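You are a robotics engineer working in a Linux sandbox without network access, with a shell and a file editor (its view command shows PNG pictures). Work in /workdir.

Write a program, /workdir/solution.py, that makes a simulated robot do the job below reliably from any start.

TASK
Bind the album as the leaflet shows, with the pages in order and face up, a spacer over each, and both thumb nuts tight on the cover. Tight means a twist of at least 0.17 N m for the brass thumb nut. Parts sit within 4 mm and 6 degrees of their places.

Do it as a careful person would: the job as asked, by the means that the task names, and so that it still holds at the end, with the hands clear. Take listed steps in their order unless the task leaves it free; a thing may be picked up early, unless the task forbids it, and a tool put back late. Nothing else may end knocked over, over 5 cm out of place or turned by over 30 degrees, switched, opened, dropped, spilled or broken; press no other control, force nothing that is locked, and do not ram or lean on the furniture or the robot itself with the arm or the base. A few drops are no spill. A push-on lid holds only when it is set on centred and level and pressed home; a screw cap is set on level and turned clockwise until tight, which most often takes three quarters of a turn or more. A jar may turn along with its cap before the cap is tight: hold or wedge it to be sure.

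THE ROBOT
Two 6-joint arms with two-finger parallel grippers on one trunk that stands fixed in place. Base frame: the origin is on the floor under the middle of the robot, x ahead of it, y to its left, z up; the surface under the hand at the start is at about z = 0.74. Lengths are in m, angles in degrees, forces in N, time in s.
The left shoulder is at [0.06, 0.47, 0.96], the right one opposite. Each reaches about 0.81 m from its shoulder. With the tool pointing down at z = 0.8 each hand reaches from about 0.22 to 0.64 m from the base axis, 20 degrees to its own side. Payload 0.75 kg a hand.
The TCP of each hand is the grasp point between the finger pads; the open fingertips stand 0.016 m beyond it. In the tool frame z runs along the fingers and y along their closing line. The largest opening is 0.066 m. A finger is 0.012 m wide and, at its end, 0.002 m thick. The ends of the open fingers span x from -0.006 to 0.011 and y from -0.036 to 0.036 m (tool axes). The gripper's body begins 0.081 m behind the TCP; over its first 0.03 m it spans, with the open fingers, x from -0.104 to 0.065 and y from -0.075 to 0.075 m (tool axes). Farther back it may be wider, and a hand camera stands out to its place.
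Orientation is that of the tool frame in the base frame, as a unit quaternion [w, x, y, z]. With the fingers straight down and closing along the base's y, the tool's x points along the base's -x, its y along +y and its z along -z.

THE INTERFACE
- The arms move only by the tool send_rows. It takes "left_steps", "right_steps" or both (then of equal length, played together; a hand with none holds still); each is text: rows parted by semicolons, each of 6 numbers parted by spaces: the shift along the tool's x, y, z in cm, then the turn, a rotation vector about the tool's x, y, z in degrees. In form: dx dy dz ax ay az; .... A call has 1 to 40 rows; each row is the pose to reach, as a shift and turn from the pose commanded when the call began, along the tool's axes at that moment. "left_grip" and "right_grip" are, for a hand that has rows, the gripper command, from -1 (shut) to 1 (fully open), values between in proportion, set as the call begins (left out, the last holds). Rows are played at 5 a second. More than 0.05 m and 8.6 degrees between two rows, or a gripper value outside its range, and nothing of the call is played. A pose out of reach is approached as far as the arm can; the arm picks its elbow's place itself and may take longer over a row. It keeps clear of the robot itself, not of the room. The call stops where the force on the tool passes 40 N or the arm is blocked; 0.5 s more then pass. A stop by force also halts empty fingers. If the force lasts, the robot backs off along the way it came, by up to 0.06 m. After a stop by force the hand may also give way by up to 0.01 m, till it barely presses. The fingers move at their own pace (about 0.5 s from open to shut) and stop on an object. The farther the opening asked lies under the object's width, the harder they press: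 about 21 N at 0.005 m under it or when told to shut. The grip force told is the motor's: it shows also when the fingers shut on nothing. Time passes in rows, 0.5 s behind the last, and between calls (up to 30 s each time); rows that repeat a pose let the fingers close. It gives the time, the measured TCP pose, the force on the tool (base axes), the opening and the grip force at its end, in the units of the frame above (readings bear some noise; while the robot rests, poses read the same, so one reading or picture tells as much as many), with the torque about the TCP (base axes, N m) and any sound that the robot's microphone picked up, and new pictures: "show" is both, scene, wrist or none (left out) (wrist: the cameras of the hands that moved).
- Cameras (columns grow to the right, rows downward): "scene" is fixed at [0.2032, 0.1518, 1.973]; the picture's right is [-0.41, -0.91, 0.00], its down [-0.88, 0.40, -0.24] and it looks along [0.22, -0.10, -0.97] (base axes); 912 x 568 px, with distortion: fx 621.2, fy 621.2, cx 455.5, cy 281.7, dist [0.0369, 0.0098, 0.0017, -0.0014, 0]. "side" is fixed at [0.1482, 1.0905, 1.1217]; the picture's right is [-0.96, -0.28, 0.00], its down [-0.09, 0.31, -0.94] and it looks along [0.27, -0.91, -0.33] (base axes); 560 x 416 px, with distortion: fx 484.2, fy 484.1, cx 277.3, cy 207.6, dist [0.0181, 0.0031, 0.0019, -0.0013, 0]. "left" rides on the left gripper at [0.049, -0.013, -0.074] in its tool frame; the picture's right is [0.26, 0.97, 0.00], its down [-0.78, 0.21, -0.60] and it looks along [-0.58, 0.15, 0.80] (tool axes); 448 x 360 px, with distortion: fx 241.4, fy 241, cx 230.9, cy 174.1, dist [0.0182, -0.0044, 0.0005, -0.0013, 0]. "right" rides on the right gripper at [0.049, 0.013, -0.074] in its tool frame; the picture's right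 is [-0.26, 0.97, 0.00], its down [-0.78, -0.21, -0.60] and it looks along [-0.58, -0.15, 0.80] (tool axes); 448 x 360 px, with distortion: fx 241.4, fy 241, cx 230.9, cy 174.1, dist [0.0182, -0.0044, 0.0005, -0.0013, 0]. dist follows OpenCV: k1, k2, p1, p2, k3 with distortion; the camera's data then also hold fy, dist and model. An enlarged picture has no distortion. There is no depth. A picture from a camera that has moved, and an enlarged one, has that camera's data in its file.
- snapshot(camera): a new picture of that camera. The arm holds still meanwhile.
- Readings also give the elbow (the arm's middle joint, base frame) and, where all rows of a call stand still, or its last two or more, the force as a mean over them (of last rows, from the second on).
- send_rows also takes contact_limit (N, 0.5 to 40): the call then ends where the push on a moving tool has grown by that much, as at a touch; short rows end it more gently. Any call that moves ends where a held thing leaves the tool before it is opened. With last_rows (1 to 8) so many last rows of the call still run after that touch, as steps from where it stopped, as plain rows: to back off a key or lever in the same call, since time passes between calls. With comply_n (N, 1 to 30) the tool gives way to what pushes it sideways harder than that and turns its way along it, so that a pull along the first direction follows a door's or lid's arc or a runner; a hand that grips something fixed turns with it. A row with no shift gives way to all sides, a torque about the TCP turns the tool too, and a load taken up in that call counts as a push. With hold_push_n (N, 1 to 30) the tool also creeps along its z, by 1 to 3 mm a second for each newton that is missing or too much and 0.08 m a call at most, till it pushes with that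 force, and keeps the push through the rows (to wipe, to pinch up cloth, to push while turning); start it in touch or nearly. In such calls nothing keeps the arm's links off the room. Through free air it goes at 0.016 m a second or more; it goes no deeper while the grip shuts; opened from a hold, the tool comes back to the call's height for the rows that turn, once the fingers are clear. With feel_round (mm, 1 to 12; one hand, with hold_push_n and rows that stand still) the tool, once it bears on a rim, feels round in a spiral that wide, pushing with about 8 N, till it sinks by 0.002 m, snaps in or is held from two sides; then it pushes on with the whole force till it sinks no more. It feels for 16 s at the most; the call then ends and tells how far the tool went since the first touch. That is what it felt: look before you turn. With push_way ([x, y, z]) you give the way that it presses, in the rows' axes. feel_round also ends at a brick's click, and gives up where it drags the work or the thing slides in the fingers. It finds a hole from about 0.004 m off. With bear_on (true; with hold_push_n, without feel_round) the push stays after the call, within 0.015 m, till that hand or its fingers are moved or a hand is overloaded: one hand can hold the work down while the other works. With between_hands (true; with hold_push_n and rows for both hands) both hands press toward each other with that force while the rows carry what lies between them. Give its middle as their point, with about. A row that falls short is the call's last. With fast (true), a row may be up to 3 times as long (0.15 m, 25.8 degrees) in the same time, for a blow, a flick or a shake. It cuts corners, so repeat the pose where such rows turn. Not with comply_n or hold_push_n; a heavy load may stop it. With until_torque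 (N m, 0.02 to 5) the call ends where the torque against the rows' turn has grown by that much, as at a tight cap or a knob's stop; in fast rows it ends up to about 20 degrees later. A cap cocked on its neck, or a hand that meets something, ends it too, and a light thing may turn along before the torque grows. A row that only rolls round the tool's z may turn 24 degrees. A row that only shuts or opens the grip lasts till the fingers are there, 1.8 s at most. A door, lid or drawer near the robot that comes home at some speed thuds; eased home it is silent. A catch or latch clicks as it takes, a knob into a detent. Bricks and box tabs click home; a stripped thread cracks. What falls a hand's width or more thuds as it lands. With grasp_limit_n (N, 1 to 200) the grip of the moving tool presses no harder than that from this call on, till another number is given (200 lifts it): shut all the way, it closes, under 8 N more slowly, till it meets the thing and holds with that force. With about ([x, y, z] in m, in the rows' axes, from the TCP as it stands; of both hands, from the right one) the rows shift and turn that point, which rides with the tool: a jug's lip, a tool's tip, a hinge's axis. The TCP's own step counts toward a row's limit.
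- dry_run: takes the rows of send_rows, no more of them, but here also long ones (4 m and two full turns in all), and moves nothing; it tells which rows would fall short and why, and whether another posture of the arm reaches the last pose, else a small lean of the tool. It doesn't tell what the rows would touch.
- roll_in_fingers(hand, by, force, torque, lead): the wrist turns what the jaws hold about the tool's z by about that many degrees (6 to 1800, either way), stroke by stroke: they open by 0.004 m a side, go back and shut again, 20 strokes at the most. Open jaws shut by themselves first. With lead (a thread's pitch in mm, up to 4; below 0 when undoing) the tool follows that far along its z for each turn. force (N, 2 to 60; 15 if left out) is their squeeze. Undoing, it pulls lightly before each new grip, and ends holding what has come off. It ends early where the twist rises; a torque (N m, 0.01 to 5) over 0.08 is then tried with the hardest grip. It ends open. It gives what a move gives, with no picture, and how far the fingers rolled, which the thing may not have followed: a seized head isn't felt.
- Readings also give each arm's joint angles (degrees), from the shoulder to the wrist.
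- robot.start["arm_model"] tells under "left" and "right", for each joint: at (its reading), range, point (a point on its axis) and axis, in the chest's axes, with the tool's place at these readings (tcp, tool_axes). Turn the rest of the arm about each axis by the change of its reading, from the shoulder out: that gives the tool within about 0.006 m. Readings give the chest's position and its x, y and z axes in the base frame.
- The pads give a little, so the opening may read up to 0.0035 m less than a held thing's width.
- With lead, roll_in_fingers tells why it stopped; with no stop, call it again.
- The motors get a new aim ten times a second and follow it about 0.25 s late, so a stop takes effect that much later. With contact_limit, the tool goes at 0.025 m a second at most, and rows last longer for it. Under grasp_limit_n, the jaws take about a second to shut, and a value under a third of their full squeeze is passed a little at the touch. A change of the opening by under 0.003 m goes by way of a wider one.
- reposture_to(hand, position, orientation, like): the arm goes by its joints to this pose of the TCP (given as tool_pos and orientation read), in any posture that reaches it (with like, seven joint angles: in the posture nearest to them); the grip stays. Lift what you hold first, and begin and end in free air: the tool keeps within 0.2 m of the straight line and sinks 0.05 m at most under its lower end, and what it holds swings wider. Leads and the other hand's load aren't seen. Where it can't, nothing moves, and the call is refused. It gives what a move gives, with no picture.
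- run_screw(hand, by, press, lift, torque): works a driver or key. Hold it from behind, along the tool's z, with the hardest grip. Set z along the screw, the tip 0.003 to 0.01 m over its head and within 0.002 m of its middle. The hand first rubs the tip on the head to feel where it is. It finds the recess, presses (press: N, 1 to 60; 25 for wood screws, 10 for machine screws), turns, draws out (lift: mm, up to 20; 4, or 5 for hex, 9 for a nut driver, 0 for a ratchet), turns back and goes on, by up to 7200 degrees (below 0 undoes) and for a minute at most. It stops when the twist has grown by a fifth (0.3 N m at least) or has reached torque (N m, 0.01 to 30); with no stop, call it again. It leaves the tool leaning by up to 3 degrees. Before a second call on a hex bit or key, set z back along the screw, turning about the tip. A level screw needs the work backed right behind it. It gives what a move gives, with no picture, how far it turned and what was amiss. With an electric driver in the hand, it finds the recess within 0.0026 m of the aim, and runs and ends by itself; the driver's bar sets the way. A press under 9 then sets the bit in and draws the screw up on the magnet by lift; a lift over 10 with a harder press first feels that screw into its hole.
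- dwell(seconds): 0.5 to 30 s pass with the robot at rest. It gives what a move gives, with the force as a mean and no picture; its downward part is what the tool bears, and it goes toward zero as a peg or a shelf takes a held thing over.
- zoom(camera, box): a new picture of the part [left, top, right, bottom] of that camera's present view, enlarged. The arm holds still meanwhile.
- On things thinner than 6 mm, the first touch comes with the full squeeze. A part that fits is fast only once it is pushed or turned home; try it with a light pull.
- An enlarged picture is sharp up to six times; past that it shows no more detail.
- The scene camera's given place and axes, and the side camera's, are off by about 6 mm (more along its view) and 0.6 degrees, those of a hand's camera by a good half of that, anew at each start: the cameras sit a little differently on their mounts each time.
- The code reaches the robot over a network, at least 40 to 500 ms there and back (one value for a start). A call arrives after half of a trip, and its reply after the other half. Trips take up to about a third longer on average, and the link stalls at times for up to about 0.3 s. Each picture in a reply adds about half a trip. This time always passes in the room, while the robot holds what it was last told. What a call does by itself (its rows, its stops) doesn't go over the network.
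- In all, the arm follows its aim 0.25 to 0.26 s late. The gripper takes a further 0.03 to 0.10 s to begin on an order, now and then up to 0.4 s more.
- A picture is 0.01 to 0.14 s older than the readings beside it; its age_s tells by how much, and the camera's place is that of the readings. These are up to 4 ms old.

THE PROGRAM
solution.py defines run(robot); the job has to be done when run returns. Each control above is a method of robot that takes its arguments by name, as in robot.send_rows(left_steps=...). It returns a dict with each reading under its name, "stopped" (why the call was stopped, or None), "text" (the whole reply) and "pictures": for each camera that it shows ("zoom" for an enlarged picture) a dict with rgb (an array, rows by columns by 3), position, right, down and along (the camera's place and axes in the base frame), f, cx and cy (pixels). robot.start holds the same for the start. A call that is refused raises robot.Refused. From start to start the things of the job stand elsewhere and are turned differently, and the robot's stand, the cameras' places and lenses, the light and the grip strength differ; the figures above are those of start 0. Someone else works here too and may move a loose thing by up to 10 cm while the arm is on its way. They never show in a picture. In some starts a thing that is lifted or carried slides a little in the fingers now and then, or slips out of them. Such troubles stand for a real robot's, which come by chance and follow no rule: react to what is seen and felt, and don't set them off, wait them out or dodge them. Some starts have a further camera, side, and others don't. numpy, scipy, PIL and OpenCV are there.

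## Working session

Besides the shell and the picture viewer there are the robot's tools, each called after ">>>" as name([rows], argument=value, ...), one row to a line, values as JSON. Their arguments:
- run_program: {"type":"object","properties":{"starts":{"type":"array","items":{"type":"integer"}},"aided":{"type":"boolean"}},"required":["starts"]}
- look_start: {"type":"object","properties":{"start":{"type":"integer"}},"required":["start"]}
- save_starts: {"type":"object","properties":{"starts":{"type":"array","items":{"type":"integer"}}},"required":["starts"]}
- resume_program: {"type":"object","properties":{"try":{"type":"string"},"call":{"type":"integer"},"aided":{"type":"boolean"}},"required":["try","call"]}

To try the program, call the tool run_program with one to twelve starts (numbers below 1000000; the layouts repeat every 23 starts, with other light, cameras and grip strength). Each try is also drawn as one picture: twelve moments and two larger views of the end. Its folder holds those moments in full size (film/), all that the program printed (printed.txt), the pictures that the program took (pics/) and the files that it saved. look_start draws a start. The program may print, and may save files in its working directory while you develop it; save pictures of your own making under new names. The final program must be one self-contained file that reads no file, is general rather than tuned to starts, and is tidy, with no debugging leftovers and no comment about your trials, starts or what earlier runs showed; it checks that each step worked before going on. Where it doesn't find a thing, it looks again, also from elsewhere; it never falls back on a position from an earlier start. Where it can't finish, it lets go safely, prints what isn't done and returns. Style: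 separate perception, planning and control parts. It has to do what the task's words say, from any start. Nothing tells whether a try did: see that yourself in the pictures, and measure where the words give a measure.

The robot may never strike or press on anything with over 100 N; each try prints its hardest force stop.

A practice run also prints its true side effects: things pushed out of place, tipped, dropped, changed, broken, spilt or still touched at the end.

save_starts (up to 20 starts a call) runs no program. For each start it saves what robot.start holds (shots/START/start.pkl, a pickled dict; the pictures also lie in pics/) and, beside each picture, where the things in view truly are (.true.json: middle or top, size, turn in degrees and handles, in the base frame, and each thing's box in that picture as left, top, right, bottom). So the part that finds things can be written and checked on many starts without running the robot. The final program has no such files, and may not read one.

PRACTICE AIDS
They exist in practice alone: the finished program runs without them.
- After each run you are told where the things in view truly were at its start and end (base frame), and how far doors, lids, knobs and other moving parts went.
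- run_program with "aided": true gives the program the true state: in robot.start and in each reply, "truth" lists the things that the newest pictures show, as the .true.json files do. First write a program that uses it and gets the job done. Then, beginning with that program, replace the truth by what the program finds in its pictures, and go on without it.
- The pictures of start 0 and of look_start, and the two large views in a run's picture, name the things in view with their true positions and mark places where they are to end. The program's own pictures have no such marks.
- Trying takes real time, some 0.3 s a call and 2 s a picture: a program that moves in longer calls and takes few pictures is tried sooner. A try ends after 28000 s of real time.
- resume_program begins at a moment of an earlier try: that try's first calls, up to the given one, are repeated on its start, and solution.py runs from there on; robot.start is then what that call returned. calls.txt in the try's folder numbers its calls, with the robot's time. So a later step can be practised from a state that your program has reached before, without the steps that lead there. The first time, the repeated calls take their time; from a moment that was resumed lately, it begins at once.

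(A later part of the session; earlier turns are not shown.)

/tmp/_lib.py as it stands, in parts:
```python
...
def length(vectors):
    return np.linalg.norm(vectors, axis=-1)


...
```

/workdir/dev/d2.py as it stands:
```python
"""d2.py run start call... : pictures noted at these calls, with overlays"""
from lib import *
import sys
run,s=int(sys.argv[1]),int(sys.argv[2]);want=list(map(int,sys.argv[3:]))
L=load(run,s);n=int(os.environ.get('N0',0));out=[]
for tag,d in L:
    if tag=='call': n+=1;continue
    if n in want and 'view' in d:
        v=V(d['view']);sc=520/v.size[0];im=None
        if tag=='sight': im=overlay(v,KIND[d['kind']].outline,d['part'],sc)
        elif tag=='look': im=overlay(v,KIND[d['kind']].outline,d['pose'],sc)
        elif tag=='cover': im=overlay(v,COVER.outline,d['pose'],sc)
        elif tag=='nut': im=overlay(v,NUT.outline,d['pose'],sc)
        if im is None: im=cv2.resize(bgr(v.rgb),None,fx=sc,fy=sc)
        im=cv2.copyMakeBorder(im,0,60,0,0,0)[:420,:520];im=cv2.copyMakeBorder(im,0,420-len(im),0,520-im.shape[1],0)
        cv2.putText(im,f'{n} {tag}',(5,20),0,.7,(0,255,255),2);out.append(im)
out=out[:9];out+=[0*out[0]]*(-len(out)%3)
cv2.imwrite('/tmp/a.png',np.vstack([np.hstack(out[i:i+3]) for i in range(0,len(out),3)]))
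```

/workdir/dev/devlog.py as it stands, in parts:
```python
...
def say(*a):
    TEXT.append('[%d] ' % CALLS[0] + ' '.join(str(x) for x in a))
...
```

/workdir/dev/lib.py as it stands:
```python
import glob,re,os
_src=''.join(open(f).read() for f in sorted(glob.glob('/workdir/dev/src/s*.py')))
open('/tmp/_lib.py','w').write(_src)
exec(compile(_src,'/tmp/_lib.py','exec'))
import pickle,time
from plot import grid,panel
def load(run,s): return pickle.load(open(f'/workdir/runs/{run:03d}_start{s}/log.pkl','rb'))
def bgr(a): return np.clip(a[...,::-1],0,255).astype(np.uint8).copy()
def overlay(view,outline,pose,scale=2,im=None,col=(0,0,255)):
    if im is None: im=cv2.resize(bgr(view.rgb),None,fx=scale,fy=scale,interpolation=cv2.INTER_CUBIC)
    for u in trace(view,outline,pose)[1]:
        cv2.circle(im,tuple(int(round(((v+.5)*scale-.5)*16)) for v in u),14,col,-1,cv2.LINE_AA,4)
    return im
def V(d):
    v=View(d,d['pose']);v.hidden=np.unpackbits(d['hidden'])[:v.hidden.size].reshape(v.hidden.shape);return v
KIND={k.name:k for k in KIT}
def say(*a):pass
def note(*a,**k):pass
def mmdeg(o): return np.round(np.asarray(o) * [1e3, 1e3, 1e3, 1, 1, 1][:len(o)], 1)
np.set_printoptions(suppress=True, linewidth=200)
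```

>>> run_program(starts=[41,54,57,46,47,48,49,50,51,52], aided=true)

```text
start 41: the program ran to its end; ended at 1508 s after 708 calls; force stops 0; side effects: none; picture: runs/043_start41/film.png
truly, at the start (base frame, m): album back middle [0.459, -0.017, 0.777], turned -91.0 degrees; orange album page middle [0.376, 0.169, 0.745], turned -96.0 degrees; album spacer middle [0.534, -0.151, 0.744], turned -91.0 degrees; green album page middle [0.348, -0.235, 0.745], turned -95.0 degrees; album spacer middle [0.601, -0.493, 0.744], turned -100.0 degrees; purple album page middle [0.672, 0.403, 0.745], turned -22.0 degrees; album spacer middle [0.727, -0.243, 0.744], turned -179.0 degrees; yellow album page middle [0.351, 0.369, 0.745], turned 76.0 degrees; album spacer middle [0.547, -0.39, 0.744], turned -80.0 degrees; pink album page middle [0.526, 0.215, 0.745], turned -102.0 degrees; album spacer middle [0.583, -0.292, 0.744], turned 60.0 degrees; album cover middle [0.358, -0.457, 0.747], turned 102.0 degrees; brass thumb nut middle [0.299, -0.071, 0.746], turned 11.0 degrees; brass thumb nut middle [0.49, -0.225, 0.746], turned -144.0 degrees
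truly, at the end (base frame, m): album back middle [0.36, -0.252, 0.777], turned -89.0 degrees; orange album page middle [0.361, -0.258, 0.75], turned -89.0 degrees; album spacer middle [0.36, -0.19, 0.784], turned 90.0 degrees; green album page middle [0.36, -0.259, 0.761], turned -90.0 degrees; album spacer middle [0.359, -0.19, 0.762], turned 90.0 degrees; purple album page middle [0.361, -0.259, 0.772], turned -90.0 degrees; album spacer middle [0.359, -0.19, 0.795], turned 91.0 degrees; yellow album page middle [0.359, -0.259, 0.783], turned -90.0 degrees; album spacer middle [0.36, -0.19, 0.751], turned 91.0 degrees; pink album page middle [0.36, -0.259, 0.794], turned -89.0 degrees; album spacer middle [0.359, -0.19, 0.773], turned -90.0 degrees; album cover middle [0.36, -0.252, 0.807], turned -89.0 degrees; brass thumb nut middle [0.327, -0.191, 0.811], turned -2.0 degrees; brass thumb nut middle [0.391, -0.19, 0.811], turned 140.0 degrees
While threading the spacer: the spacer does not go on the posts
The album is bound.

start 54: the program ran to its end; ended at 1640 s after 671 calls; force stops 0; side effects: none; picture: runs/043_start54/film.png
truly, at the start (base frame, m): album back middle [0.421, 0.175, 0.777], turned -97.0 degrees; orange album page middle [0.309, 0.381, 0.745], turned -86.0 degrees; album spacer middle [0.559, 0.174, 0.744], turned -19.0 degrees; green album page middle [0.309, -0.047, 0.745], turned -105.0 degrees; album spacer middle [0.505, -0.326, 0.744], turned -90.0 degrees; purple album page middle [0.613, 0.621, 0.745], turned 8.0 degrees; album spacer middle [0.477, -0.04, 0.744], turned -73.0 degrees; yellow album page middle [0.286, 0.586, 0.745], turned -90.0 degrees; album spacer middle [0.483, -0.135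, 0.744], turned 65.0 degrees; pink album page middle [0.514, 0.42, 0.745], turned -173.0 degrees; album spacer middle [0.542, -0.226, 0.744], turned -123.0 degrees; album cover middle [0.308, -0.251, 0.747], turned -79.0 degrees; brass thumb nut middle [0.245, 0.124, 0.746], turned 166.0 degrees; brass thumb nut middle [0.422, 0.044, 0.746], turned -15.0 degrees; album leaflet middle [0.74, 0.1, 0.873], turned -83.0 degrees
truly, at the end (base frame, m): album back middle [0.359, -0.257, 0.777], turned -79.0 degrees; orange album page middle [0.36, -0.263, 0.75], turned -79.0 degrees; album spacer middle [0.347, -0.196, 0.795], turned 101.0 degrees; green album page middle [0.36, -0.263, 0.761], turned -79.0 degrees; album spacer middle [0.347, -0.196, 0.751], turned 102.0 degrees; purple album page middle [0.36, -0.263, 0.772], turned -79.0 degrees; album spacer middle [0.347, -0.196, 0.784], turned 101.0 degrees; yellow album page middle [0.36, -0.263, 0.783], turned -79.0 degrees; album spacer middle [0.347, -0.196, 0.762], turned -79.0 degrees; pink album page middle [0.36, -0.263, 0.794], turned -79.0 degrees; album spacer middle [0.347, -0.196, 0.773], turned 101.0 degrees; album cover middle [0.359, -0.256, 0.807], turned -79.0 degrees; brass thumb nut middle [0.316, -0.203, 0.811], turned 116.0 degrees; brass thumb nut middle [0.378, -0.19, 0.811], turned -97.0 degrees
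While setting out the back: the right arm was stopped in row 9 (right hand): the held thing left the tool; the commanded pose is now the measured one
The album is bound.

start 57: the program ran to its end; ended at 1720 s after 582 calls; force stops 0; side effects: none; picture: runs/043_start57/film.png
truly, at the start (base frame, m): album back middle [0.526, 0.157, 0.777], turned 140.0 degrees; orange album page middle [0.369, 0.358, 0.745], turned -83.0 degrees; album spacer middle [0.492, -0.012, 0.744], turned -12.0 degrees; green album page middle [0.344, -0.07, 0.745], turned -87.0 degrees; album spacer middle [0.626, -0.28, 0.744], turned 91.0 degrees; purple album page middle [0.562, 0.593, 0.745], turned 133.0 degrees; album spacer middle [0.555, -0.1, 0.744], turned 94.0 degrees; yellow album page middle [0.347, 0.62, 0.745], turned 77.0 degrees; album spacer middle [0.59, -0.168, 0.744], turned -74.0 degrees; pink album page middle [0.588, 0.368, 0.745], turned 143.0 degrees; album spacer middle [0.499, -0.254, 0.744], turned -99.0 degrees; album cover middle [0.365, -0.298, 0.747], turned 96.0 degrees; brass thumb nut middle [0.304, 0.231, 0.746], turned 35.0 degrees; brass thumb nut middle [0.39, 0.112, 0.746], turned 104.0 degrees
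truly, at the end (base frame, m): album back middle [0.382, -0.032, 0.777], turned -28.0 degrees; orange album page middle [0.388, -0.036, 0.75], turned -28.0 degrees; album spacer middle [0.328, -0.003, 0.773], turned 152.0 degrees; green album page middle [0.388, -0.036, 0.761], turned -28.0 degrees; album spacer middle [0.328, -0.003, 0.762], turned -28.0 degrees; purple album page middle [0.388, -0.036, 0.772], turned -28.0 degrees; album spacer middle [0.342, -0.007, 0.795], turned -1.0 degrees; yellow album page middle [0.388, -0.035, 0.783], turned -28.0 degrees; album spacer middle [0.328, -0.003, 0.784], turned 152.0 degrees; pink album page middle [0.388, -0.035, 0.793], turned -28.0 degrees; album spacer middle [0.328, -0.003, 0.751], turned 152.0 degrees; album cover middle [0.535, -0.15, 0.747], turned 179.0 degrees; brass thumb nut middle [0.304, 0.231, 0.746], turned 35.0 degrees; brass thumb nut middle [0.39, 0.112, 0.746], turned 104.0 degrees
While threading the spacer: the album is not where it was
While threading the spacer: the spacer is not where it was
While threading the spacer: no spacer can be reached
While threading the spacer: no spacer can be reached
While threading the spacer: no spacer can be reached
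While threading the spacer: no spacer can be reached
Not done: threading the spacer, threading the cover, fastening a nut, fastening a nut, checking a nut, checking a nut

start 46: the program ran to its end; ended at 1713 s after 774 calls; force stops 0; side effects: none; picture: runs/043_start46/film.png
truly, at the start (base frame, m): album back middle [0.606, 0.064, 0.777], turned -14.0 degrees; orange album page middle [0.383, 0.334, 0.745], turned -85.0 degrees; album spacer middle [0.483, -0.057, 0.744], turned -172.0 degrees; green album page middle [0.362, -0.054, 0.745], turned 100.0 degrees; album spacer middle [0.647, -0.265, 0.744], turned 130.0 degrees; purple album page middle [0.585, 0.5, 0.745], turned 74.0 degrees; album spacer middle [0.614, -0.433, 0.744], turned 30.0 degrees; yellow album page middle [0.368, 0.534, 0.745], turned -68.0 degrees; album spacer middle [0.512, -0.235, 0.744], turned 72.0 degrees; pink album page middle [0.609, 0.259, 0.745], turned -48.0 degrees; album spacer middle [0.475, -0.414, 0.744], turned -43.0 degrees; album cover middle [0.35, -0.297, 0.747], turned -90.0 degrees; brass thumb nut middle [0.446, 0.068, 0.746], turned -165.0 degrees; brass thumb nut middle [0.535, -0.153, 0.746], turned -19.0 degrees
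truly, at the end (base frame, m): album back middle [0.343, -0.27, 0.777], turned -90.0 degrees; orange album page middle [0.343, -0.276, 0.75], turned -89.0 degrees; album spacer middle [0.343, -0.208, 0.784], turned 91.0 degrees; green album page middle [0.343, -0.277, 0.761], turned -90.0 degrees; album spacer middle [0.343, -0.208, 0.795], turned -90.0 degrees; purple album page middle [0.342, -0.276, 0.772], turned -90.0 degrees; album spacer middle [0.343, -0.208, 0.773], turned -90.0 degrees; yellow album page middle [0.343, -0.276, 0.783], turned -89.0 degrees; album spacer middle [0.342, -0.208, 0.762], turned -89.0 degrees; pink album page middle [0.343, -0.277, 0.794], turned -90.0 degrees; album spacer middle [0.343, -0.208, 0.751], turned 90.0 degrees; album cover middle [0.343, -0.27, 0.807], turned -90.0 degrees; brass thumb nut middle [0.375, -0.208, 0.811], turned 110.0 degrees; brass thumb nut middle [0.311, -0.208, 0.811], turned -52.0 degrees
While threading the purple page: the right arm was stopped in row 15 (right hand): the held thing left the tool; the commanded pose is now the measured one
While threading the spacer: the spacer does not go on the posts
The album is bound.

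start 47: the program ran to its end; ended at 1487 s after 656 calls; force stops 0; side effects: none; picture: runs/043_start47/film.png
truly, at the start (base frame, m): album back middle [0.481, 0.025, 0.777], turned -110.0 degrees; orange album page middle [0.316, 0.152, 0.745], turned 99.0 degrees; album spacer middle [0.47, -0.1, 0.744], turned -95.0 degrees; green album page middle [0.331, -0.167, 0.745], turned -90.0 degrees; album spacer middle [0.551, -0.184, 0.744], turned -67.0 degrees; purple album page middle [0.54, 0.465, 0.745], turned 2.0 degrees; album spacer middle [0.477, -0.253, 0.744], turned -89.0 degrees; yellow album page middle [0.291, 0.391, 0.745], turned -89.0 degrees; album spacer middle [0.51, -0.367, 0.744], turned -124.0 degrees; pink album page middle [0.463, 0.233, 0.745], turned -98.0 degrees; album spacer middle [0.545, -0.493, 0.744], turned -83.0 degrees; album cover middle [0.3, -0.381, 0.747], turned -87.0 degrees; brass thumb nut middle [0.228, -0.158, 0.746], turned 28.0 degrees; brass thumb nut middle [0.345, -0.023, 0.746], turned -93.0 degrees
truly, at the end (base frame, m): album back middle [0.426, -0.254, 0.777], turned -60.0 degrees; orange album page middle [0.43, -0.259, 0.75], turned -60.0 degrees; album spacer middle [0.395, -0.2, 0.762], turned 120.0 degrees; green album page middle [0.428, -0.259, 0.761], turned -60.0 degrees; album spacer middle [0.395, -0.2, 0.795], turned 119.0 degrees; purple album page middle [0.428, -0.259, 0.772], turned -61.0 degrees; album spacer middle [0.395, -0.2, 0.773], turned 119.0 degrees; yellow album page middle [0.429, -0.26, 0.783], turned -61.0 degrees; album spacer middle [0.396, -0.199, 0.751], turned 120.0 degrees; pink album page middle [0.428, -0.259, 0.794], turned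 -61.0 degrees; album spacer middle [0.395, -0.2, 0.784], turned 119.0 degrees; album cover middle [0.425, -0.254, 0.807], turned -61.0 degrees; brass thumb nut middle [0.423, -0.184, 0.811], turned 1.0 degrees; brass thumb nut middle [0.367, -0.216, 0.811], turned -128.0 degrees
While threading the green page: the fingers missed the green page
The album is bound.

start 48: the program ran to its end; ended at 1028 s after 357 calls; force stops 0; side effects: none; picture: runs/043_start48/film.png
truly, at the start (base frame, m): album back middle [0.384, 0.013, 0.777], turned -101.0 degrees; orange album page middle [0.286, 0.199, 0.745], turned -89.0 degrees; album spacer middle [0.525, -0.14, 0.744], turned 94.0 degrees; green album page middle [0.318, -0.204, 0.745], turned -76.0 degrees; album spacer middle [0.495, -0.203, 0.744], turned -97.0 degrees; purple album page middle [0.57, 0.49, 0.745], turned 119.0 degrees; album spacer middle [0.485, -0.266, 0.744], turned -80.0 degrees; yellow album page middle [0.316, 0.431, 0.745], turned -91.0 degrees; album spacer middle [0.551, -0.077, 0.744], turned -107.0 degrees; pink album page middle [0.487, 0.223, 0.745], turned -73.0 degrees; album spacer middle [0.48, -0.394, 0.744], turned -163.0 degrees; album cover middle [0.326, -0.425, 0.747], turned 58.0 degrees; brass thumb nut middle [0.509, 0.096, 0.746], turned -37.0 degrees; brass thumb nut middle [0.281, 0.043, 0.746], turned 38.0 degrees
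truly, at the end (base frame, m): album back middle [0.361, -0.245, 0.777], turned -157.0 degrees; orange album page middle [0.355, -0.248, 0.75], turned -157.0 degrees; album spacer middle [0.527, -0.142, 0.744], turned 94.0 degrees; green album page middle [0.355, -0.247, 0.761], turned -158.0 degrees; album spacer middle [0.489, -0.2, 0.744], turned -97.0 degrees; purple album page middle [0.57, 0.49, 0.745], turned 119.0 degrees; album spacer middle [0.489, -0.27, 0.747], turned -74.0 degrees; yellow album page middle [0.316, 0.431, 0.745], turned -91.0 degrees; album spacer middle [0.551, -0.077, 0.744], turned -107.0 degrees; pink album page middle [0.487, 0.223, 0.745], turned -73.0 degrees; album spacer middle [0.418, -0.221, 0.751], turned 22.0 degrees; album cover middle [0.326, -0.425, 0.747], turned 58.0 degrees; brass thumb nut middle [0.509, 0.096, 0.746], turned -37.0 degrees; brass thumb nut middle [0.281, 0.043, 0.746], turned 38.0 degrees
While threading the spacer: the spacer does not go on the posts
While threading the spacer: the left arm was sent out of reach
While threading the spacer: the left arm fell short
While threading the spacer: the left arm fell short
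While threading the spacer: the left arm fell short
While threading the spacer: the left arm fell short
Not done: threading the spacer, threading the purple page, threading the spacer, threading the yellow page, threading the spacer, threading the pink page, threading the spacer, threading the cover, fastening a nut, fastening a nut, checking a nut, checking a nut

start 49: the program ran to its end; ended at 1542 s after 648 calls; force stops 0; side effects: none; picture: runs/043_start49/film.png
truly, at the start (base frame, m): album back middle [0.543, 0.022, 0.777], turned 162.0 degrees; orange album page middle [0.314, 0.224, 0.745], turned -72.0 degrees; album spacer middle [0.538, -0.128, 0.744], turned -87.0 degrees; green album page middle [0.318, -0.197, 0.745], turned -86.0 degrees; album spacer middle [0.522, -0.187, 0.744], turned -82.0 degrees; purple album page middle [0.615, 0.448, 0.745], turned -45.0 degrees; album spacer middle [0.289, 0.006, 0.744], turned 92.0 degrees; yellow album page middle [0.339, 0.435, 0.745], turned -4.0 degrees; album spacer middle [0.532, -0.34, 0.744], turned -84.0 degrees; pink album page middle [0.525, 0.208, 0.745], turned -157.0 degrees; album spacer middle [0.477, -0.421, 0.744], turned -140.0 degrees; album cover middle [0.33, -0.463, 0.747], turned 92.0 degrees; brass thumb nut middle [0.234, 0.057, 0.746], turned -7.0 degrees; brass thumb nut middle [0.353, 0.058, 0.746], turned 71.0 degrees
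truly, at the end (base frame, m): album back middle [0.339, -0.263, 0.777], turned -91.0 degrees; orange album page middle [0.339, -0.269, 0.75], turned -91.0 degrees; album spacer middle [0.34, -0.2, 0.795], turned 89.0 degrees; green album page middle [0.339, -0.269, 0.761], turned -91.0 degrees; album spacer middle [0.34, -0.201, 0.773], turned 89.0 degrees; purple album page middle [0.339, -0.269, 0.772], turned -91.0 degrees; album spacer middle [0.339, -0.201, 0.784], turned -91.0 degrees; yellow album page middle [0.338, -0.269, 0.783], turned -92.0 degrees; album spacer middle [0.34, -0.2, 0.751], turned 89.0 degrees; pink album page middle [0.339, -0.269, 0.794], turned -91.0 degrees; album spacer middle [0.34, -0.201, 0.762], turned 89.0 degrees; album cover middle [0.339, -0.262, 0.807], turned -91.0 degrees; brass thumb nut middle [0.308, -0.2, 0.811], turned -109.0 degrees; brass thumb nut middle [0.372, -0.201, 0.811], turned -49.0 degrees
The album is bound.

start 50: the program ran to its end; ended at 1469 s after 622 calls; force stops 0; side effects: none; picture: runs/043_start50/film.png
truly, at the start (base frame, m): album back middle [0.376, 0.08, 0.777], turned -94.0 degrees; orange album page middle [0.36, 0.295, 0.745], turned 62.0 degrees; album spacer middle [0.509, 0.084, 0.744], turned -142.0 degrees; green album page middle [0.376, -0.13, 0.745], turned -82.0 degrees; album spacer middle [0.579, -0.101, 0.744], turned -75.0 degrees; purple album page middle [0.594, 0.459, 0.745], turned -180.0 degrees; album spacer middle [0.555, -0.175, 0.744], turned -77.0 degrees; yellow album page middle [0.368, 0.52, 0.745], turned 76.0 degrees; album spacer middle [0.642, -0.237, 0.744], turned -97.0 degrees; pink album page middle [0.569,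 0.266, 0.745], turned -79.0 degrees; album spacer middle [0.539, -0.367, 0.744], turned 150.0 degrees; album cover middle [0.382, -0.34, 0.747], turned -167.0 degrees; brass thumb nut middle [0.591, 0.132, 0.746], turned 163.0 degrees; brass thumb nut middle [0.482, -0.011, 0.746], turned -103.0 degrees
truly, at the end (base frame, m): album back middle [0.406, -0.299, 0.777], turned -61.0 degrees; orange album page middle [0.41, -0.305, 0.75], turned -61.0 degrees; album spacer middle [0.376, -0.244, 0.795], turned 120.0 degrees; green album page middle [0.408, -0.305, 0.761], turned -62.0 degrees; album spacer middle [0.376, -0.244, 0.784], turned 119.0 degrees; purple album page middle [0.41, -0.304, 0.772], turned -61.0 degrees; album spacer middle [0.377, -0.244, 0.762], turned 119.0 degrees; yellow album page middle [0.41, -0.305, 0.783], turned -61.0 degrees; album spacer middle [0.376, -0.245, 0.773], turned 119.0 degrees; pink album page middle [0.408, -0.305, 0.794], turned -62.0 degrees; album spacer middle [0.376, -0.244, 0.751], turned -61.0 degrees; album cover middle [0.407, -0.298, 0.807], turned -60.0 degrees; brass thumb nut middle [0.404, -0.229, 0.811], turned 139.0 degrees; brass thumb nut middle [0.348, -0.26, 0.811], turned -91.0 degrees
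While fastening a nut: the right arm was stopped in row 3 (right hand): the held thing left the tool; the commanded pose is now the measured one
While fastening a nut: the album is not where it was
While fastening a nut: the album is not where it was
While fastening a nut: the album is not where it was
While fastening a nut: the album is not where it was
While fastening a nut: the album is not where it was
Not done: fastening a nut, checking a nut, checking a nut

start 51: the program ran to its end; ended at 1600 s after 715 calls; force stops 0; side effects: none; picture: runs/043_start51/film.png
truly, at the start (base frame, m): album back middle [0.509, 0.0, 0.777], turned 5.0 degrees; orange album page middle [0.406, 0.173, 0.745], turned -84.0 degrees; album spacer middle [0.607, -0.131, 0.744], turned 27.0 degrees; green album page middle [0.396, -0.242, 0.745], turned -89.0 degrees; album spacer middle [0.502, -0.105, 0.744], turned 87.0 degrees; purple album page middle [0.622, 0.405, 0.745], turned 88.0 degrees; album spacer middle [0.569, -0.323, 0.744], turned -121.0 degrees; yellow album page middle [0.434, 0.399, 0.745], turned -103.0 degrees; album spacer middle [0.709, -0.219, 0.744], turned -19.0 degrees; pink album page middle [0.6, 0.162, 0.745], turned 13.0 degrees; album spacer middle [0.734, -0.398, 0.744], turned 87.0 degrees; album cover middle [0.432, -0.434, 0.747], turned -95.0 degrees; brass thumb nut middle [0.35, -0.016, 0.746], turned 1.0 degrees; brass thumb nut middle [0.369, -0.079, 0.746], turned -23.0 degrees
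truly, at the end (base frame, m): album back middle [0.383, -0.25, 0.777], turned -87.0 degrees; orange album page middle [0.383, -0.256, 0.75], turned -87.0 degrees; album spacer middle [0.38, -0.188, 0.773], turned -88.0 degrees; green album page middle [0.382, -0.256, 0.761], turned -88.0 degrees; album spacer middle [0.38, -0.188, 0.762], turned -88.0 degrees; purple album page middle [0.382, -0.256, 0.772], turned -88.0 degrees; album spacer middle [0.38, -0.188, 0.751], turned 92.0 degrees; yellow album page middle [0.383, -0.256, 0.783], turned -87.0 degrees; album spacer middle [0.379, -0.187, 0.795], turned 93.0 degrees; pink album page middle [0.383, -0.256, 0.794], turned -87.0 degrees; album spacer middle [0.38, -0.188, 0.784], turned -87.0 degrees; album cover middle [0.382, -0.249, 0.807], turned -87.0 degrees; brass thumb nut middle [0.412, -0.186, 0.811], turned -69.0 degrees; brass thumb nut middle [0.348, -0.19, 0.811], turned -83.0 degrees
The album is bound.

start 52: the program ran to its end; ended at 1760 s after 703 calls; force stops 0; side effects: none; picture: runs/043_start52/film.png
truly, at the start (base frame, m): album back middle [0.43, 0.147, 0.777], turned -90.0 degrees; orange album page middle [0.278, 0.227, 0.745], turned -105.0 degrees; album spacer middle [0.501, -0.011, 0.744], turned -20.0 degrees; green album page middle [0.264, -0.042, 0.745], turned 3.0 degrees; album spacer middle [0.406, -0.137, 0.744], turned -90.0 degrees; purple album page middle [0.5, 0.58, 0.745], turned 101.0 degrees; album spacer middle [0.553, -0.194, 0.744], turned -149.0 degrees; yellow album page middle [0.24, 0.553, 0.745], turned 84.0 degrees; album spacer middle [0.425, -0.183, 0.744], turned -91.0 degrees; pink album page middle [0.5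, 0.346, 0.745], turned 97.0 degrees; album spacer middle [0.438, -0.362, 0.744], turned 51.0 degrees; album cover middle [0.262, -0.227, 0.747], turned -103.0 degrees; brass thumb nut middle [0.53, 0.119, 0.746], turned -76.0 degrees; brass thumb nut middle [0.263, 0.078, 0.746], turned 33.0 degrees; album leaflet middle [0.718, 0.115, 0.873], turned -81.0 degrees
truly, at the end (base frame, m): album back middle [0.395, -0.335, 0.777], turned -94.0 degrees; orange album page middle [0.395, -0.342, 0.75], turned -94.0 degrees; album spacer middle [0.399, -0.273, 0.795], turned 86.0 degrees; green album page middle [0.395, -0.342, 0.761], turned -94.0 degrees; album spacer middle [0.4, -0.273, 0.762], turned 86.0 degrees; purple album page middle [0.396, -0.342, 0.772], turned -93.0 degrees; album spacer middle [0.399, -0.273, 0.773], turned 86.0 degrees; yellow album page middle [0.395, -0.342, 0.783], turned -94.0 degrees; album spacer middle [0.399, -0.273, 0.784], turned 86.0 degrees; pink album page middle [0.395, -0.342, 0.794], turned -94.0 degrees; album spacer middle [0.399, -0.273, 0.751], turned 86.0 degrees; album cover middle [0.395, -0.335, 0.807], turned -94.0 degrees; brass thumb nut middle [0.431, -0.276, 0.811], turned -170.0 degrees; brass thumb nut middle [0.367, -0.271, 0.811], turned -49.0 degrees
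The album is bound.
```

```bash
cd /workdir; f=runs/043_start48/say.txt; n=$(grep -n TROUBLE $f | head -1 | cut -d: -f1); c=$(grep -n CHECKPOINT $f | awk -F: -v n=$n '$1<n{x=$1} END{print x}'); sed -n "${c},$((n+16))p" $f | grep -v settle | cut -c1-200
```

```text
[122] CHECKPOINT threading the spacer
[122] move spacer right tilt 0  [ 0.485 -0.263] -> None
[123] look right spacer grid True quality 1.87 moved [ 0.8 -5.1  0.1 -0.1 -0.   0. ] err [-0.6 -0.6 -2.   3.2]
[124] look right spacer grid True quality 1.85 moved [-0.2 -0.1  0.2  0.   0.1  0. ] err [-0.9 -0.6 -2.   3.3]
[126] grasp off [ 0.7 -1.5  1.6 -0.1 -0.  -0.2]
[127] closed 0.021 24.8 off [ 0.1 -1.   1.3  0.   0.2 -0.2]
[129] sight spacer share 0.98 0.77 rel [ 0.9  0.6 87.6 -0.2  0.4  0.2] surprise [-1.1 -0.1  1.7  0.1 -0.1  0.5] album [-0.1  0.5  0.2 -0.3]
[131] sight spacer share 0.97 0.76 rel [ 2.   0.1 77.6 -0.2 -0.4  0. ] surprise [-0.  -0.  -0.4 -0.1 -0.  -0.2] album [-0. -0.  0. -0.]
[140] sight spacer share 0.96 0.73 rel [-0.7 -0.6 67.1  0.   0.1  0.1] surprise [-0.1 -0.3  0.1  0.1 -0.   0.1] album [ 0.  -0.1 -0.1 -0.1]
[142] sight spacer share 0.95 0.77 rel [-0.8 -0.7 66.  -0.2  0.2  1.1] surprise [ 0.1  0.1 -0.  -0.3 -0.   1. ] album [0.1 0.1 0.1 0. ]
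[144] sight spacer share 0.95 0.80 rel [-2.6 -0.3 78.4 -0.1 -0.1 -0.2] surprise [-2.9  0.7 -0.1 -0.1 -0.2 -0.3] album [-1.1 -2.8  0.4  0.2]
[152] sight spacer share 0.88 0.76 rel [-0.7  0.1 69.7 -0.2  0.2  3.4] surprise [ 0.3 -0.  -0.8 -0.3  0.   3.4] album [ 0.2  0.3 -0.  -0.1]
[154] sight spacer share 0.84 0.73 rel [-0.2 -0.3 64.4  0.2  0.3  3.1] surprise [ 1.9 -0.5  0.8 -0.  -0.   2.1] album [ 0.2  1.6 -0.1 -2. ]
[156] sight spacer share 0.89 0.73 rel [-3.1  1.7 79.2 -0.4 -0.1  3.1] surprise [-2.6  2.   0.3 -0.3 -0.1  3.1] album [-2.2 -3.8 -1.  -2.8]
[159] sight spacer share 0.79 0.80 rel [-0.7  0.7 69.   0.3  0.1  0.2] surprise [ 1.   0.1 -2.2  0.1 -0.1  0.1] album [-0.2 -0.2  1.3  1.4]
[161] sight spacer share 0.73 0.79 rel [ 1.3  0.1 63.9 -4.8  0.4  2.6] surprise [ 2.2 -0.5 -1.  -5.3 -0.1  2.5] album [ 0.2  0.2  0.  -0. ]
[163] album share 0.53
[163] sight spacer share 0.81 0.87 rel [ 1.3 -5.6 81.  -0.3  0.3  2.8] surprise [ 2.2 -5.9  0.7 -0.4  0.1  2.9] album [ 6.   1.7  0.5 -1.3]
[173] sight spacer share 0.76 0.90 rel [ 1.1 -0.1 66.6  0.1 -0.3 -1.3] surprise [ 0.3  1.1 -1.1  0.1 -0.3 -1.3] album [-1.  -0.6 -0.2  0.5]
[175] sight spacer share 0.72 0.88 rel [ 0.4  0.2 65.1  0.  -0.  -0.2] surprise [ 0.4 -0.4  0.1 -0.1  0.1 -0. ] album [0.2 0.6 0.1 0.1]
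[177] sight spacer share 0.73 0.88 rel [ 0.1 -0.1 78.5 -0.4 -0.1  0.4] surprise [-1.5  1.4  0.5 -0.3  0.1  0.4] album [-1.1 -1.7 -0.2  0.3]
[187] sight spacer share 0.75 0.89 rel [ 0.6  0.1 65.9  0.  -0.2 -0.8] surprise [-0.1 -0.3 -0.5  0.2 -0.1 -0.6] album [-0.1  0.2  0.2 -0.2]
[189] sight spacer share 0.73 0.85 rel [-0.   1.1 64.9  0.3  0.  -1. ] surprise [ 0.2  0.2  0.  -0.1 -0.  -0.2] album [ 0.1 -0.2 -0.2  0.1]
[191] sight spacer share 0.74 0.86 rel [ 1.5  0.9 76.9 -0.  -0.5 -0.2] surprise [ 0.3  0.1 -0.8 -0.2 -0.2 -0.1] album [-0.9 -0.8  0.1  0.7]
[196] sight spacer share 0.74 0.88 rel [-3.3 -0.4 72.8  0.1  0.6 -0.5] surprise [-2.1  0.2  1.7 -0.   0.2 -0.6] album [ 0.2 -0.1 -0.2 -0. ]
[198] sight spacer share 0.78 0.85 rel [-1.1  0.9 79.8  0.1  0.5  0. ] surprise [ 0.2 -0.   0.3 -0.1  0.3  0.1] album [-0.1 -0.   0.1  0. ]
[202] sight spacer share 0.84 0.87 rel [-3.9 -0.1 72.4  0.3  0.1 -4.5] surprise [-2.1  0.   1.3  0.3 -0.1 -4.4] album [ 0.1  0.1 -0.  -0. ]
[204] sight spacer share 0.78 0.88 rel [-2.  -0.7 77.9 -0.1  0.   0.1] surprise [-1.5 -0.   0.6 -0.1  0.2 -0.1] album [-0.1 -0.1 -0.1  0. ]
[218] sight spacer share 0.84 0.86 rel [-0.3 -0.5 69.8  0.2  0.2  0.1] surprise [-0.1 -0.3  0.1 -0.   0.  -0.1] album [ 0.   0.1  0.1 -0.1]
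[220] sight spacer share 0.77 0.84 rel [ 1.3  0.2 64.5 -4.9  0.3  3.5] surprise [ 2.4 -0.7 -1.  -5.3 -0.1  3.2] album [ 0.2  0.2 -0.1  0. ]
[220] TROUBLE threading the spacer the spacer does not go on the posts 
[225] placed 0.021 [ 6.1  2.6  9.1  0.4 -0.7  0. ]
[230] map album 0.78 [ 87.1 -58.8   0.    0.    0.  -64.8]
[230] map 10 of 10 []
[233] move spacer right tilt 0  [ 0.492 -0.264] -> None
[234] look right spacer grid True quality 1.75 moved [  3.4  58.8   0.1   0.1  -0.  -21.2] err [-0.8 -0.6 -1.9  3.1]
[234] move spacer right tilt 0  [ 0.524 -0.137] -> None
[237] look right spacer grid True quality 1.82 moved [ 1.1 -5.9  0.1  0.  -0.  -0. ] err [-0.4 -0.7 -1.4  2.7]
[238] look right spacer grid True quality 1.76 moved [-0.1 -0.4  0.1  0.  -0.1  0. ] err [-0.8 -0.7 -1.2  3. ]
[240] grasp off [-1.2  0.2 -0.8 -0.2  0.1  0.1]
[241] closed 0.0209 24.7 off [-0.3  0.5 -0.3 -0.1  0.1 -0.1]
[245] stopped left sent out of reach ['rm can: row 16 (row 16: joint 2 at its end (1 is at the shoulder); short by 0.008 m and 2.0 degrees)']
[245] TROUBLE threading the spacer the left arm was sent out of reach 
[250] placed 0.0209 [ 0.8 -1.9 -0.6  0.   0.1  0.1]
[257] map album 0.79 [ 0.1 -0.4  0.   0.   0.   0. ]
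[257] map 10 of 10 []
[260] move spacer right tilt 0  [ 0.494 -0.2  ] -> None
```

```bash
cd /workdir; f=runs/043_start57/say.txt; n=$(grep -n TROUBLE $f | head -1 | cut -d: -f1); c=$(grep -n CHECKPOINT $f | awk -F: -v n=$n '$1<n{x=$1} END{print x}'); sed -n "${c},$((n+26))p" $f | grep -v settle | cut -c1-200
```

```text
[432] CHECKPOINT threading the spacer
[436] map album 0.87 [-3.9  3.6  0.   0.   0.  -0.2]
[436] map 4 of 4 []
[436] move spacer left tilt 0  [0.34  0.158] -> (array([ 0.323, -0.004]), 0)
[437] look left spacer grid True quality 1.81 moved [  3.6 -13.4   0.1   0.    0.    0. ] err [ 0.2 -0.2  4.  -0.2]
[438] look left spacer grid True quality 1.74 moved [-1.4 -1.5  0.1 -0.   0.1 -0. ] err [-0.5  0.2  3.6  0.1]
[440] grasp off [-0.3  0.8  0.7  0.1 -0.2 -0.1]
[441] closed 0.0208 29.8 off [-0.7  0.9  0.2  0.1 -0.  -0.2]
[443] placed 0.0208 [ 1.5 -0.2  1.1 -0.  -0.  -0.1]
[445] move spacer right tilt 0  [ 0.327 -0.013] -> None
[449] look right spacer grid True quality 1.81 moved [ 5.5 10.2  0.2  0.1 -0.1  0.7] err [ 3.4  1.6  1.3 -1.9]
[450] look right spacer grid True quality 1.78 moved [-0.  -0.3  0.3 -0.1  0.  -0. ] err [ 3.4  1.6  1.3 -2. ]
[452] grasp off [ 0.4 -0.7  0.7 -0.  -0.1  0.1]
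[453] closed 0.0208 29.9 off [ 0.7 -0.4 -0.1 -0.  -0.1  0.1]
[456] post True [-0.3 -0.4  2.2 -1.7] [-1.2  0.4 -0.   0.2  0.2 -0.1]
[457] sight spacer share 0.96 0.80 rel [ 3.6 -0.9 85.7 -0.  -0.2  0.6] surprise [ 3.4 -0.2 -1.3 -0.1 -0.   0.3] album [ 1.  -0.5  0.1 -0.1]
[459] sight spacer share 0.98 0.78 rel [-1.1  0.2 81.4  0.2  0.1  0. ] surprise [-1.1  0.7  1.6  0.   0.1 -0.2] album [0.  0.1 0.1 0. ]
[467] sight spacer share 1.00 0.77 rel [-0.4 -0.4 69.5  0.3  0.   0.1] surprise [-0.9  0.2  0.9  0.2  0.   0.1] album [-0.5 -0.7 -0.6 -0.2]
[469] sight spacer share 0.99 0.87 rel [-0.2 -0.8 66.6 -0.   0.2 -0.2] surprise [ 0.5 -0.2 -0.5 -0.1  0.2 -0.2] album [0.1 0.6 0.2 0.2]
[471] sight spacer share 1.00 0.79 rel [ 0.   1.  77.5 -0.1 -0.3  0. ] surprise [-0.7  1.1 -0.8  0.1 -0.2 -0.1] album [-1.9 -1.3  0.3  0.1]
[474] sight spacer share 1.00 0.87 rel [-1.9  0.1 70.4  0.2 -0.1 -0.2] surprise [-1.1  0.6  1.4  0.  -0.   0.1] album [ 0.1 -0.7 -0.6  0. ]
[476] sight spacer share 0.93 0.78 rel [-1.8 -0.4 65.8 -0.2  0.1  2.9] surprise [ 0.1 -0.2 -0.  -0.4 -0.   3.1] album [0.2 0.2 0.1 0.1]
[478] sight spacer share 0.93 0.80 rel [-0.1  1.1 78.8 -0.2  0.1  0.8] surprise [ 0.3  1.  -0.9 -0.3  0.1  0.8] album [-1.  -0.7  0.5  0. ]
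[482] sight spacer share 0.86 0.79 rel [-1.   0.1 70.5 -0.6 -0.2  2.4] surprise [-0.   0.2  1.5 -0.4 -0.2  2.6] album [ 0.1 -0.3 -0.5 -0. ]
[484] sight spacer share 0.53 0.70 rel [-27.4  -6.1  58.3   0.7   0.6   0.7] surprise [-25.6  -7.2  -8.    0.2   0.1   0.2] album [ 0.1  1.3  1.  -0.1]
[486] album share 0.32
[486] TROUBLE threading the spacer the album is not where it was 
[496] find lost spacer quality 1.56 [-1.7  1.   1.7 -0.9  1.  -0.4] z 51.3 lean 0.5
[498] map album 0.26 [-130.4   33.4    0.     0.     0.     0.2]
[498] map 4 of 4 [('spacer', 0.0)]
[500] album share 0.41
[501] album share 0.35
[501] move spacer right tilt 0  [ 0.345 -0.009] -> None
[505] look right spacer grid True quality 0.79 moved [38.7 66.4 -0.  -0.   0.  60. ] err [ 2.7  1.6  1.2 -1.9]
[505] TROUBLE threading the spacer the spacer is not where it was 
[510] map album 0.26 [-130.4   33.8    0.     0.     0.     0.2]
[510] map 3 of 4 []
[511] map album 0.26 [-130.3   33.8    0.     0.     0.     0.2]
[511] map 3 of 4 []
[512] scan right ['spacer']
[513] scan right ['spacer']
[514] scan right ['spacer']
[515] scan right ['spacer']
[516] scan right ['spacer']
[517] scan right ['spacer']
[519] scan left ['spacer']
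[520] scan left ['spacer']
[521] scan left ['spacer']
[522] scan left ['spacer']
[523] scan left ['spacer']
[524] scan left ['spacer']
[524] TROUBLE threading the spacer no spacer can be reached 
[528] map album 0.26 [-130.3   33.3    0.     0.     0.     0.2]
```

```bash
cd /workdir/dev; cat > g6.py <<'E'
# plunge outcomes
import re,glob,sys,collections,numpy as np
C=collections.Counter();bad=[]
for f in sorted(sum((glob.glob(f'../runs/{int(r):03d}_*/say.txt') for r in sys.argv[1:]),[])):
    seq=[];prev=None;stage=0
    for l in open(f):
        if ' settle ' in l: stage=1;continue
        m=re.match(r'\[(\d+)\] sight (.*) share (\S+) \S+ rel \[(.*?)\]',l)
        if not m or not stage: continue
        k='spacer' if 'spacer' in m[2] else 'cover' if 'cover' in m[2] else 'page';r=np.array(m[4].split(),float)
        if stage==1:
            ok=r[2]+32*abs(np.radians(r[3]))<70.9;C[k,1,ok]+=1;stage=2 if ok else 0;prev=r
        else:
            ok=r[2]+32*abs(np.radians(r[3]))<64.4;C[k,2,ok]+=1;stage=0
            if not ok: bad.append((f[8:-8],m[1],k,prev.tolist(),r.tolist()))
for k in sorted(C): print(k,C[k])
for b in bad: print(*b)
E
python g6.py 41 43
```

```text
('cover', 1, np.True_) 15
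('cover', 2, np.True_) 15
('page', 1, np.False_) 6
('page', 1, np.True_) 116
('page', 2, np.False_) 29
('page', 2, np.True_) 87
('spacer', 1, np.False_) 18
('spacer', 1, np.True_) 105
('spacer', 2, np.False_) 19
('spacer', 2, np.True_) 86
041_start13 88 page [-1.2, 0.8, 68.2, -0.0, -0.1, -0.3] [-1.4, 0.9, 66.4, -0.1, 1.0, -0.1]
041_start13 238 page [-0.7, 0.8, 69.3, -0.3, 0.9, -0.3] [-0.3, 0.5, 66.0, 0.3, 1.4, -0.0]
041_start13 407 page [-0.4, -0.6, 67.0, 0.5, 0.1, -0.0] [-0.8, -0.8, 66.6, -0.2, 2.2, -0.4]
041_start17 337 spacer [-0.2, -0.6, 67.5, 0.0, -0.4, 0.0] [-0.3, -0.8, 66.3, -0.1, -0.2, 0.5]
041_start18 62 page [-0.9, -0.9, 67.9, -0.1, -0.1, -0.1] [-1.5, -0.3, 65.9, 0.0, 1.9, 0.2]
041_start18 73 page [-0.5, -0.7, 68.2, 0.1, -0.1, 0.5] [-1.3, -0.1, 63.7, 3.6, 0.6, 0.8]
041_start18 87 page [-1.2, -0.5, 66.9, -0.5, -0.3, -0.1] [-1.4, 0.0, 66.0, 0.1, 0.4, 0.1]
041_start19 220 page [-0.8, 0.0, 67.1, -1.4, -0.0, 1.0] [-0.9, 0.2, 63.2, 6.1, 2.8, 0.9]
041_start22 103 page [-0.5, 0.9, 68.6, 0.2, 0.0, -0.0] [-0.7, 0.8, 66.4, -0.0, 1.9, -0.2]
043_start41 189 spacer [0.1, -0.8, 66.4, -0.2, -0.1, -0.2] [0.1, -0.8, 66.2, -0.2, -0.0, -0.2]
043_start41 199 spacer [-1.3, 0.0, 68.5, -0.1, -0.2, -0.0] [-0.6, -0.5, 65.1, 0.4, 0.0, -1.4]
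043_start41 334 page [-0.4, -0.9, 67.8, 0.3, 0.1, 0.4] [-1.3, -0.7, 66.7, -0.4, 1.9, 0.0]
043_start41 374 spacer [-0.5, 0.1, 68.9, 0.5, 0.1, 0.2] [-1.0, -0.6, 65.2, -0.3, 0.2, 2.2]
043_start46 99 page [-0.7, 0.1, 67.7, -0.1, -0.0, -0.0] [-0.8, 0.1, 66.0, 0.0, 1.2, 0.0]
043_start46 258 page [-0.9, -0.2, 67.6, 0.2, -0.2, -0.2] [-1.2, -0.2, 65.9, -0.2, 0.6, 0.1]
043_start46 397 page [0.0, -0.8, 67.3, 0.0, 0.0, -0.1] [-0.5, -0.5, 64.4, -0.1, 1.5, 0.1]
043_start46 433 spacer [-0.2, -0.0, 67.7, -0.2, 0.1, -0.1] [-0.5, -0.3, 65.4, -0.2, 0.2, 0.4]
043_start46 444 spacer [0.3, -0.3, 67.2, -0.0, -0.2, -0.6] [-0.1, -0.2, 65.2, -0.3, 0.1, 0.4]
043_start46 477 spacer [-0.2, -0.7, 67.4, 0.0, 0.1, -0.3] [-0.4, -0.7, 65.8, -0.0, 0.2, -0.1]
043_start47 167 spacer [-0.2, 0.9, 68.0, 0.2, -0.3, 0.1] [-0.5, 0.9, 66.0, 0.2, -0.2, 0.2]
043_start47 282 page [-0.9, 0.9, 68.2, -0.0, 0.1, -0.2] [-0.8, 0.9, 66.6, -0.1, 1.7, 0.1]
043_start47 315 spacer [-0.3, 0.8, 68.0, 0.2, -0.0, 0.2] [-0.4, 0.8, 66.5, 0.3, 0.2, -0.1]
043_start48 142 spacer [-0.7, -0.6, 67.1, 0.0, 0.1, 0.1] [-0.8, -0.7, 66.0, -0.2, 0.2, 1.1]
043_start48 154 spacer [-0.7, 0.1, 69.7, -0.2, 0.2, 3.4] [-0.2, -0.3, 64.4, 0.2, 0.3, 3.1]
043_start48 161 spacer [-0.7, 0.7, 69.0, 0.3, 0.1, 0.2] [1.3, 0.1, 63.9, -4.8, 0.4, 2.6]
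043_start48 175 spacer [1.1, -0.1, 66.6, 0.1, -0.3, -1.3] [0.4, 0.2, 65.1, 0.0, -0.0, -0.2]
043_start48 189 spacer [0.6, 0.1, 65.9, 0.0, -0.2, -0.8] [-0.0, 1.1, 64.9, 0.3, 0.0, -1.0]
043_start48 220 spacer [-0.3, -0.5, 69.8, 0.2, 0.2, 0.1] [1.3, 0.2, 64.5, -4.9, 0.3, 3.5]
043_start49 258 page [-0.4, -0.2, 67.7, 0.3, 0.1, 0.2] [-0.3, -0.3, 66.5, 0.6, 1.7, 0.3]
043_start49 266 page [-0.2, -0.1, 67.4, 0.2, 0.2, 0.0] [-0.1, -0.1, 66.6, 0.2, 2.0, -0.1]
043_start50 62 page [-1.1, 0.2, 67.9, -0.1, 0.2, 0.0] [-1.1, 0.3, 66.1, 0.0, 1.1, 0.1]
043_start51 124 page [-0.2, -0.3, 68.0, 0.1, 0.2, 0.2] [-0.1, -0.8, 66.3, 0.1, 1.9, 0.1]
043_start51 131 page [-0.7, -0.5, 68.0, -0.1, 0.1, 0.0] [-1.1, -0.1, 66.6, -0.0, 0.7, -0.1]
043_start51 139 page [-0.6, -0.5, 68.3, -0.3, 0.1, -0.1] [-1.3, 0.1, 66.4, 0.1, 0.6, 0.1]
043_start51 173 spacer [-1.0, 0.2, 67.4, 0.3, -0.3, 0.4] [-1.1, -0.1, 66.1, 0.2, 0.0, 0.1]
043_start51 229 page [0.0, -0.7, 67.6, -0.2, -0.1, -0.2] [-0.9, -0.8, 66.3, 0.3, 1.5, 0.2]
043_start51 238 page [-0.6, -0.9, 67.3, 0.1, 0.0, 0.3] [-0.9, -0.6, 66.2, 0.1, 1.1, 0.2]
043_start51 250 page [-1.0, -0.2, 67.4, -0.1, -0.1, 0.0] [-1.2, 0.0, 66.2, 0.0, 1.2, 0.0]
043_start51 350 page [-0.8, 0.5, 68.1, -0.1, 0.0, -0.3] [-1.3, 0.7, 66.6, -0.1, 1.5, -0.1]
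043_start52 131 page [-1.1, 0.2, 67.2, -0.1, 0.0, -0.3] [-1.3, 0.3, 65.5, -1.9, 1.3, -0.0]
043_start52 215 page [-0.1, 0.9, 67.7, 0.1, -0.2, -0.1] [-1.0, 0.9, 66.5, -0.2, 0.7, -0.1]
043_start52 228 page [-0.3, 0.6, 68.5, 0.1, -0.1, 0.3] [-0.6, 0.9, 66.3, -0.1, 0.8, 0.1]
043_start52 239 page [-1.1, 0.3, 68.0, 0.0, -0.4, 0.2] [-1.1, -0.1, 65.7, 1.0, 0.3, 0.4]
043_start52 312 page [0.1, -0.5, 68.0, 0.4, 0.1, 0.3] [-0.6, -0.9, 66.6, 0.2, 2.1, -0.0]
043_start52 402 page [-0.2, 0.5, 67.9, -0.3, -0.1, -0.5] [-0.5, 1.0, 66.5, -0.1, 1.8, -0.1]
043_start57 288 spacer [-1.3, -0.1, 67.4, -0.2, -0.2, -0.2] [-1.3, -0.1, 64.4, -0.4, 0.1, 3.5]
043_start57 469 spacer [-0.4, -0.4, 69.5, 0.3, 0.0, 0.1] [-0.2, -0.8, 66.6, -0.0, 0.2, -0.2]
043_start57 476 spacer [-1.9, 0.1, 70.4, 0.2, -0.1, -0.2] [-1.8, -0.4, 65.8, -0.2, 0.1, 2.9]
```

```bash
cd /workdir/dev; cat > g7.py <<'E'
"""g7.py run start first last: truth of the held part at each picture"""
from lib import *
import sys
run,s,a,b=map(int,sys.argv[1:5]);n=0
for tag,d in load(run,s):
    if tag=='call':
        n+=1;r=d['reply']
        if a<=n<=b and d['name']=='zoom':
            T=r['truth'];p=np.array(r['right_tool_pos'])
            t=max((t for t in T if 'spacer' in t['name'] and length(np.array(t['centre'])-p)<.05),key=lambda t:t['centre'][2],default=None);bk=[t for t in T if 'back' in t['name']]
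            print(n,'F',r['right_force'],'op',r['right_opening'],'hand',r['right_tool_pos'],t and (t['centre'],t['yaw'],t.get('tilt')),bk and (bk[0]['centre'],bk[0]['yaw'],bk[0].get('tilt')))
E
python g7.py 43 48 129 225; python g7.py 43 57 457 490; python d2.py 43 48 140 142 144 152 154 156 161 202 220
```

```text
Traceback (most recent call last):
  File "/workdir/dev/g7.py", line 9, in <module>
    T=r['truth'];p=np.array(r['right_tool_pos'])
                            ~^^^^^^^^^^^^^^^^^^
KeyError: 'right_tool_pos'
Traceback (most recent call last):
  File "/workdir/dev/g7.py", line 9, in <module>
    T=r['truth'];p=np.array(r['right_tool_pos'])
                            ~^^^^^^^^^^^^^^^^^^
KeyError: 'right_tool_pos'
```

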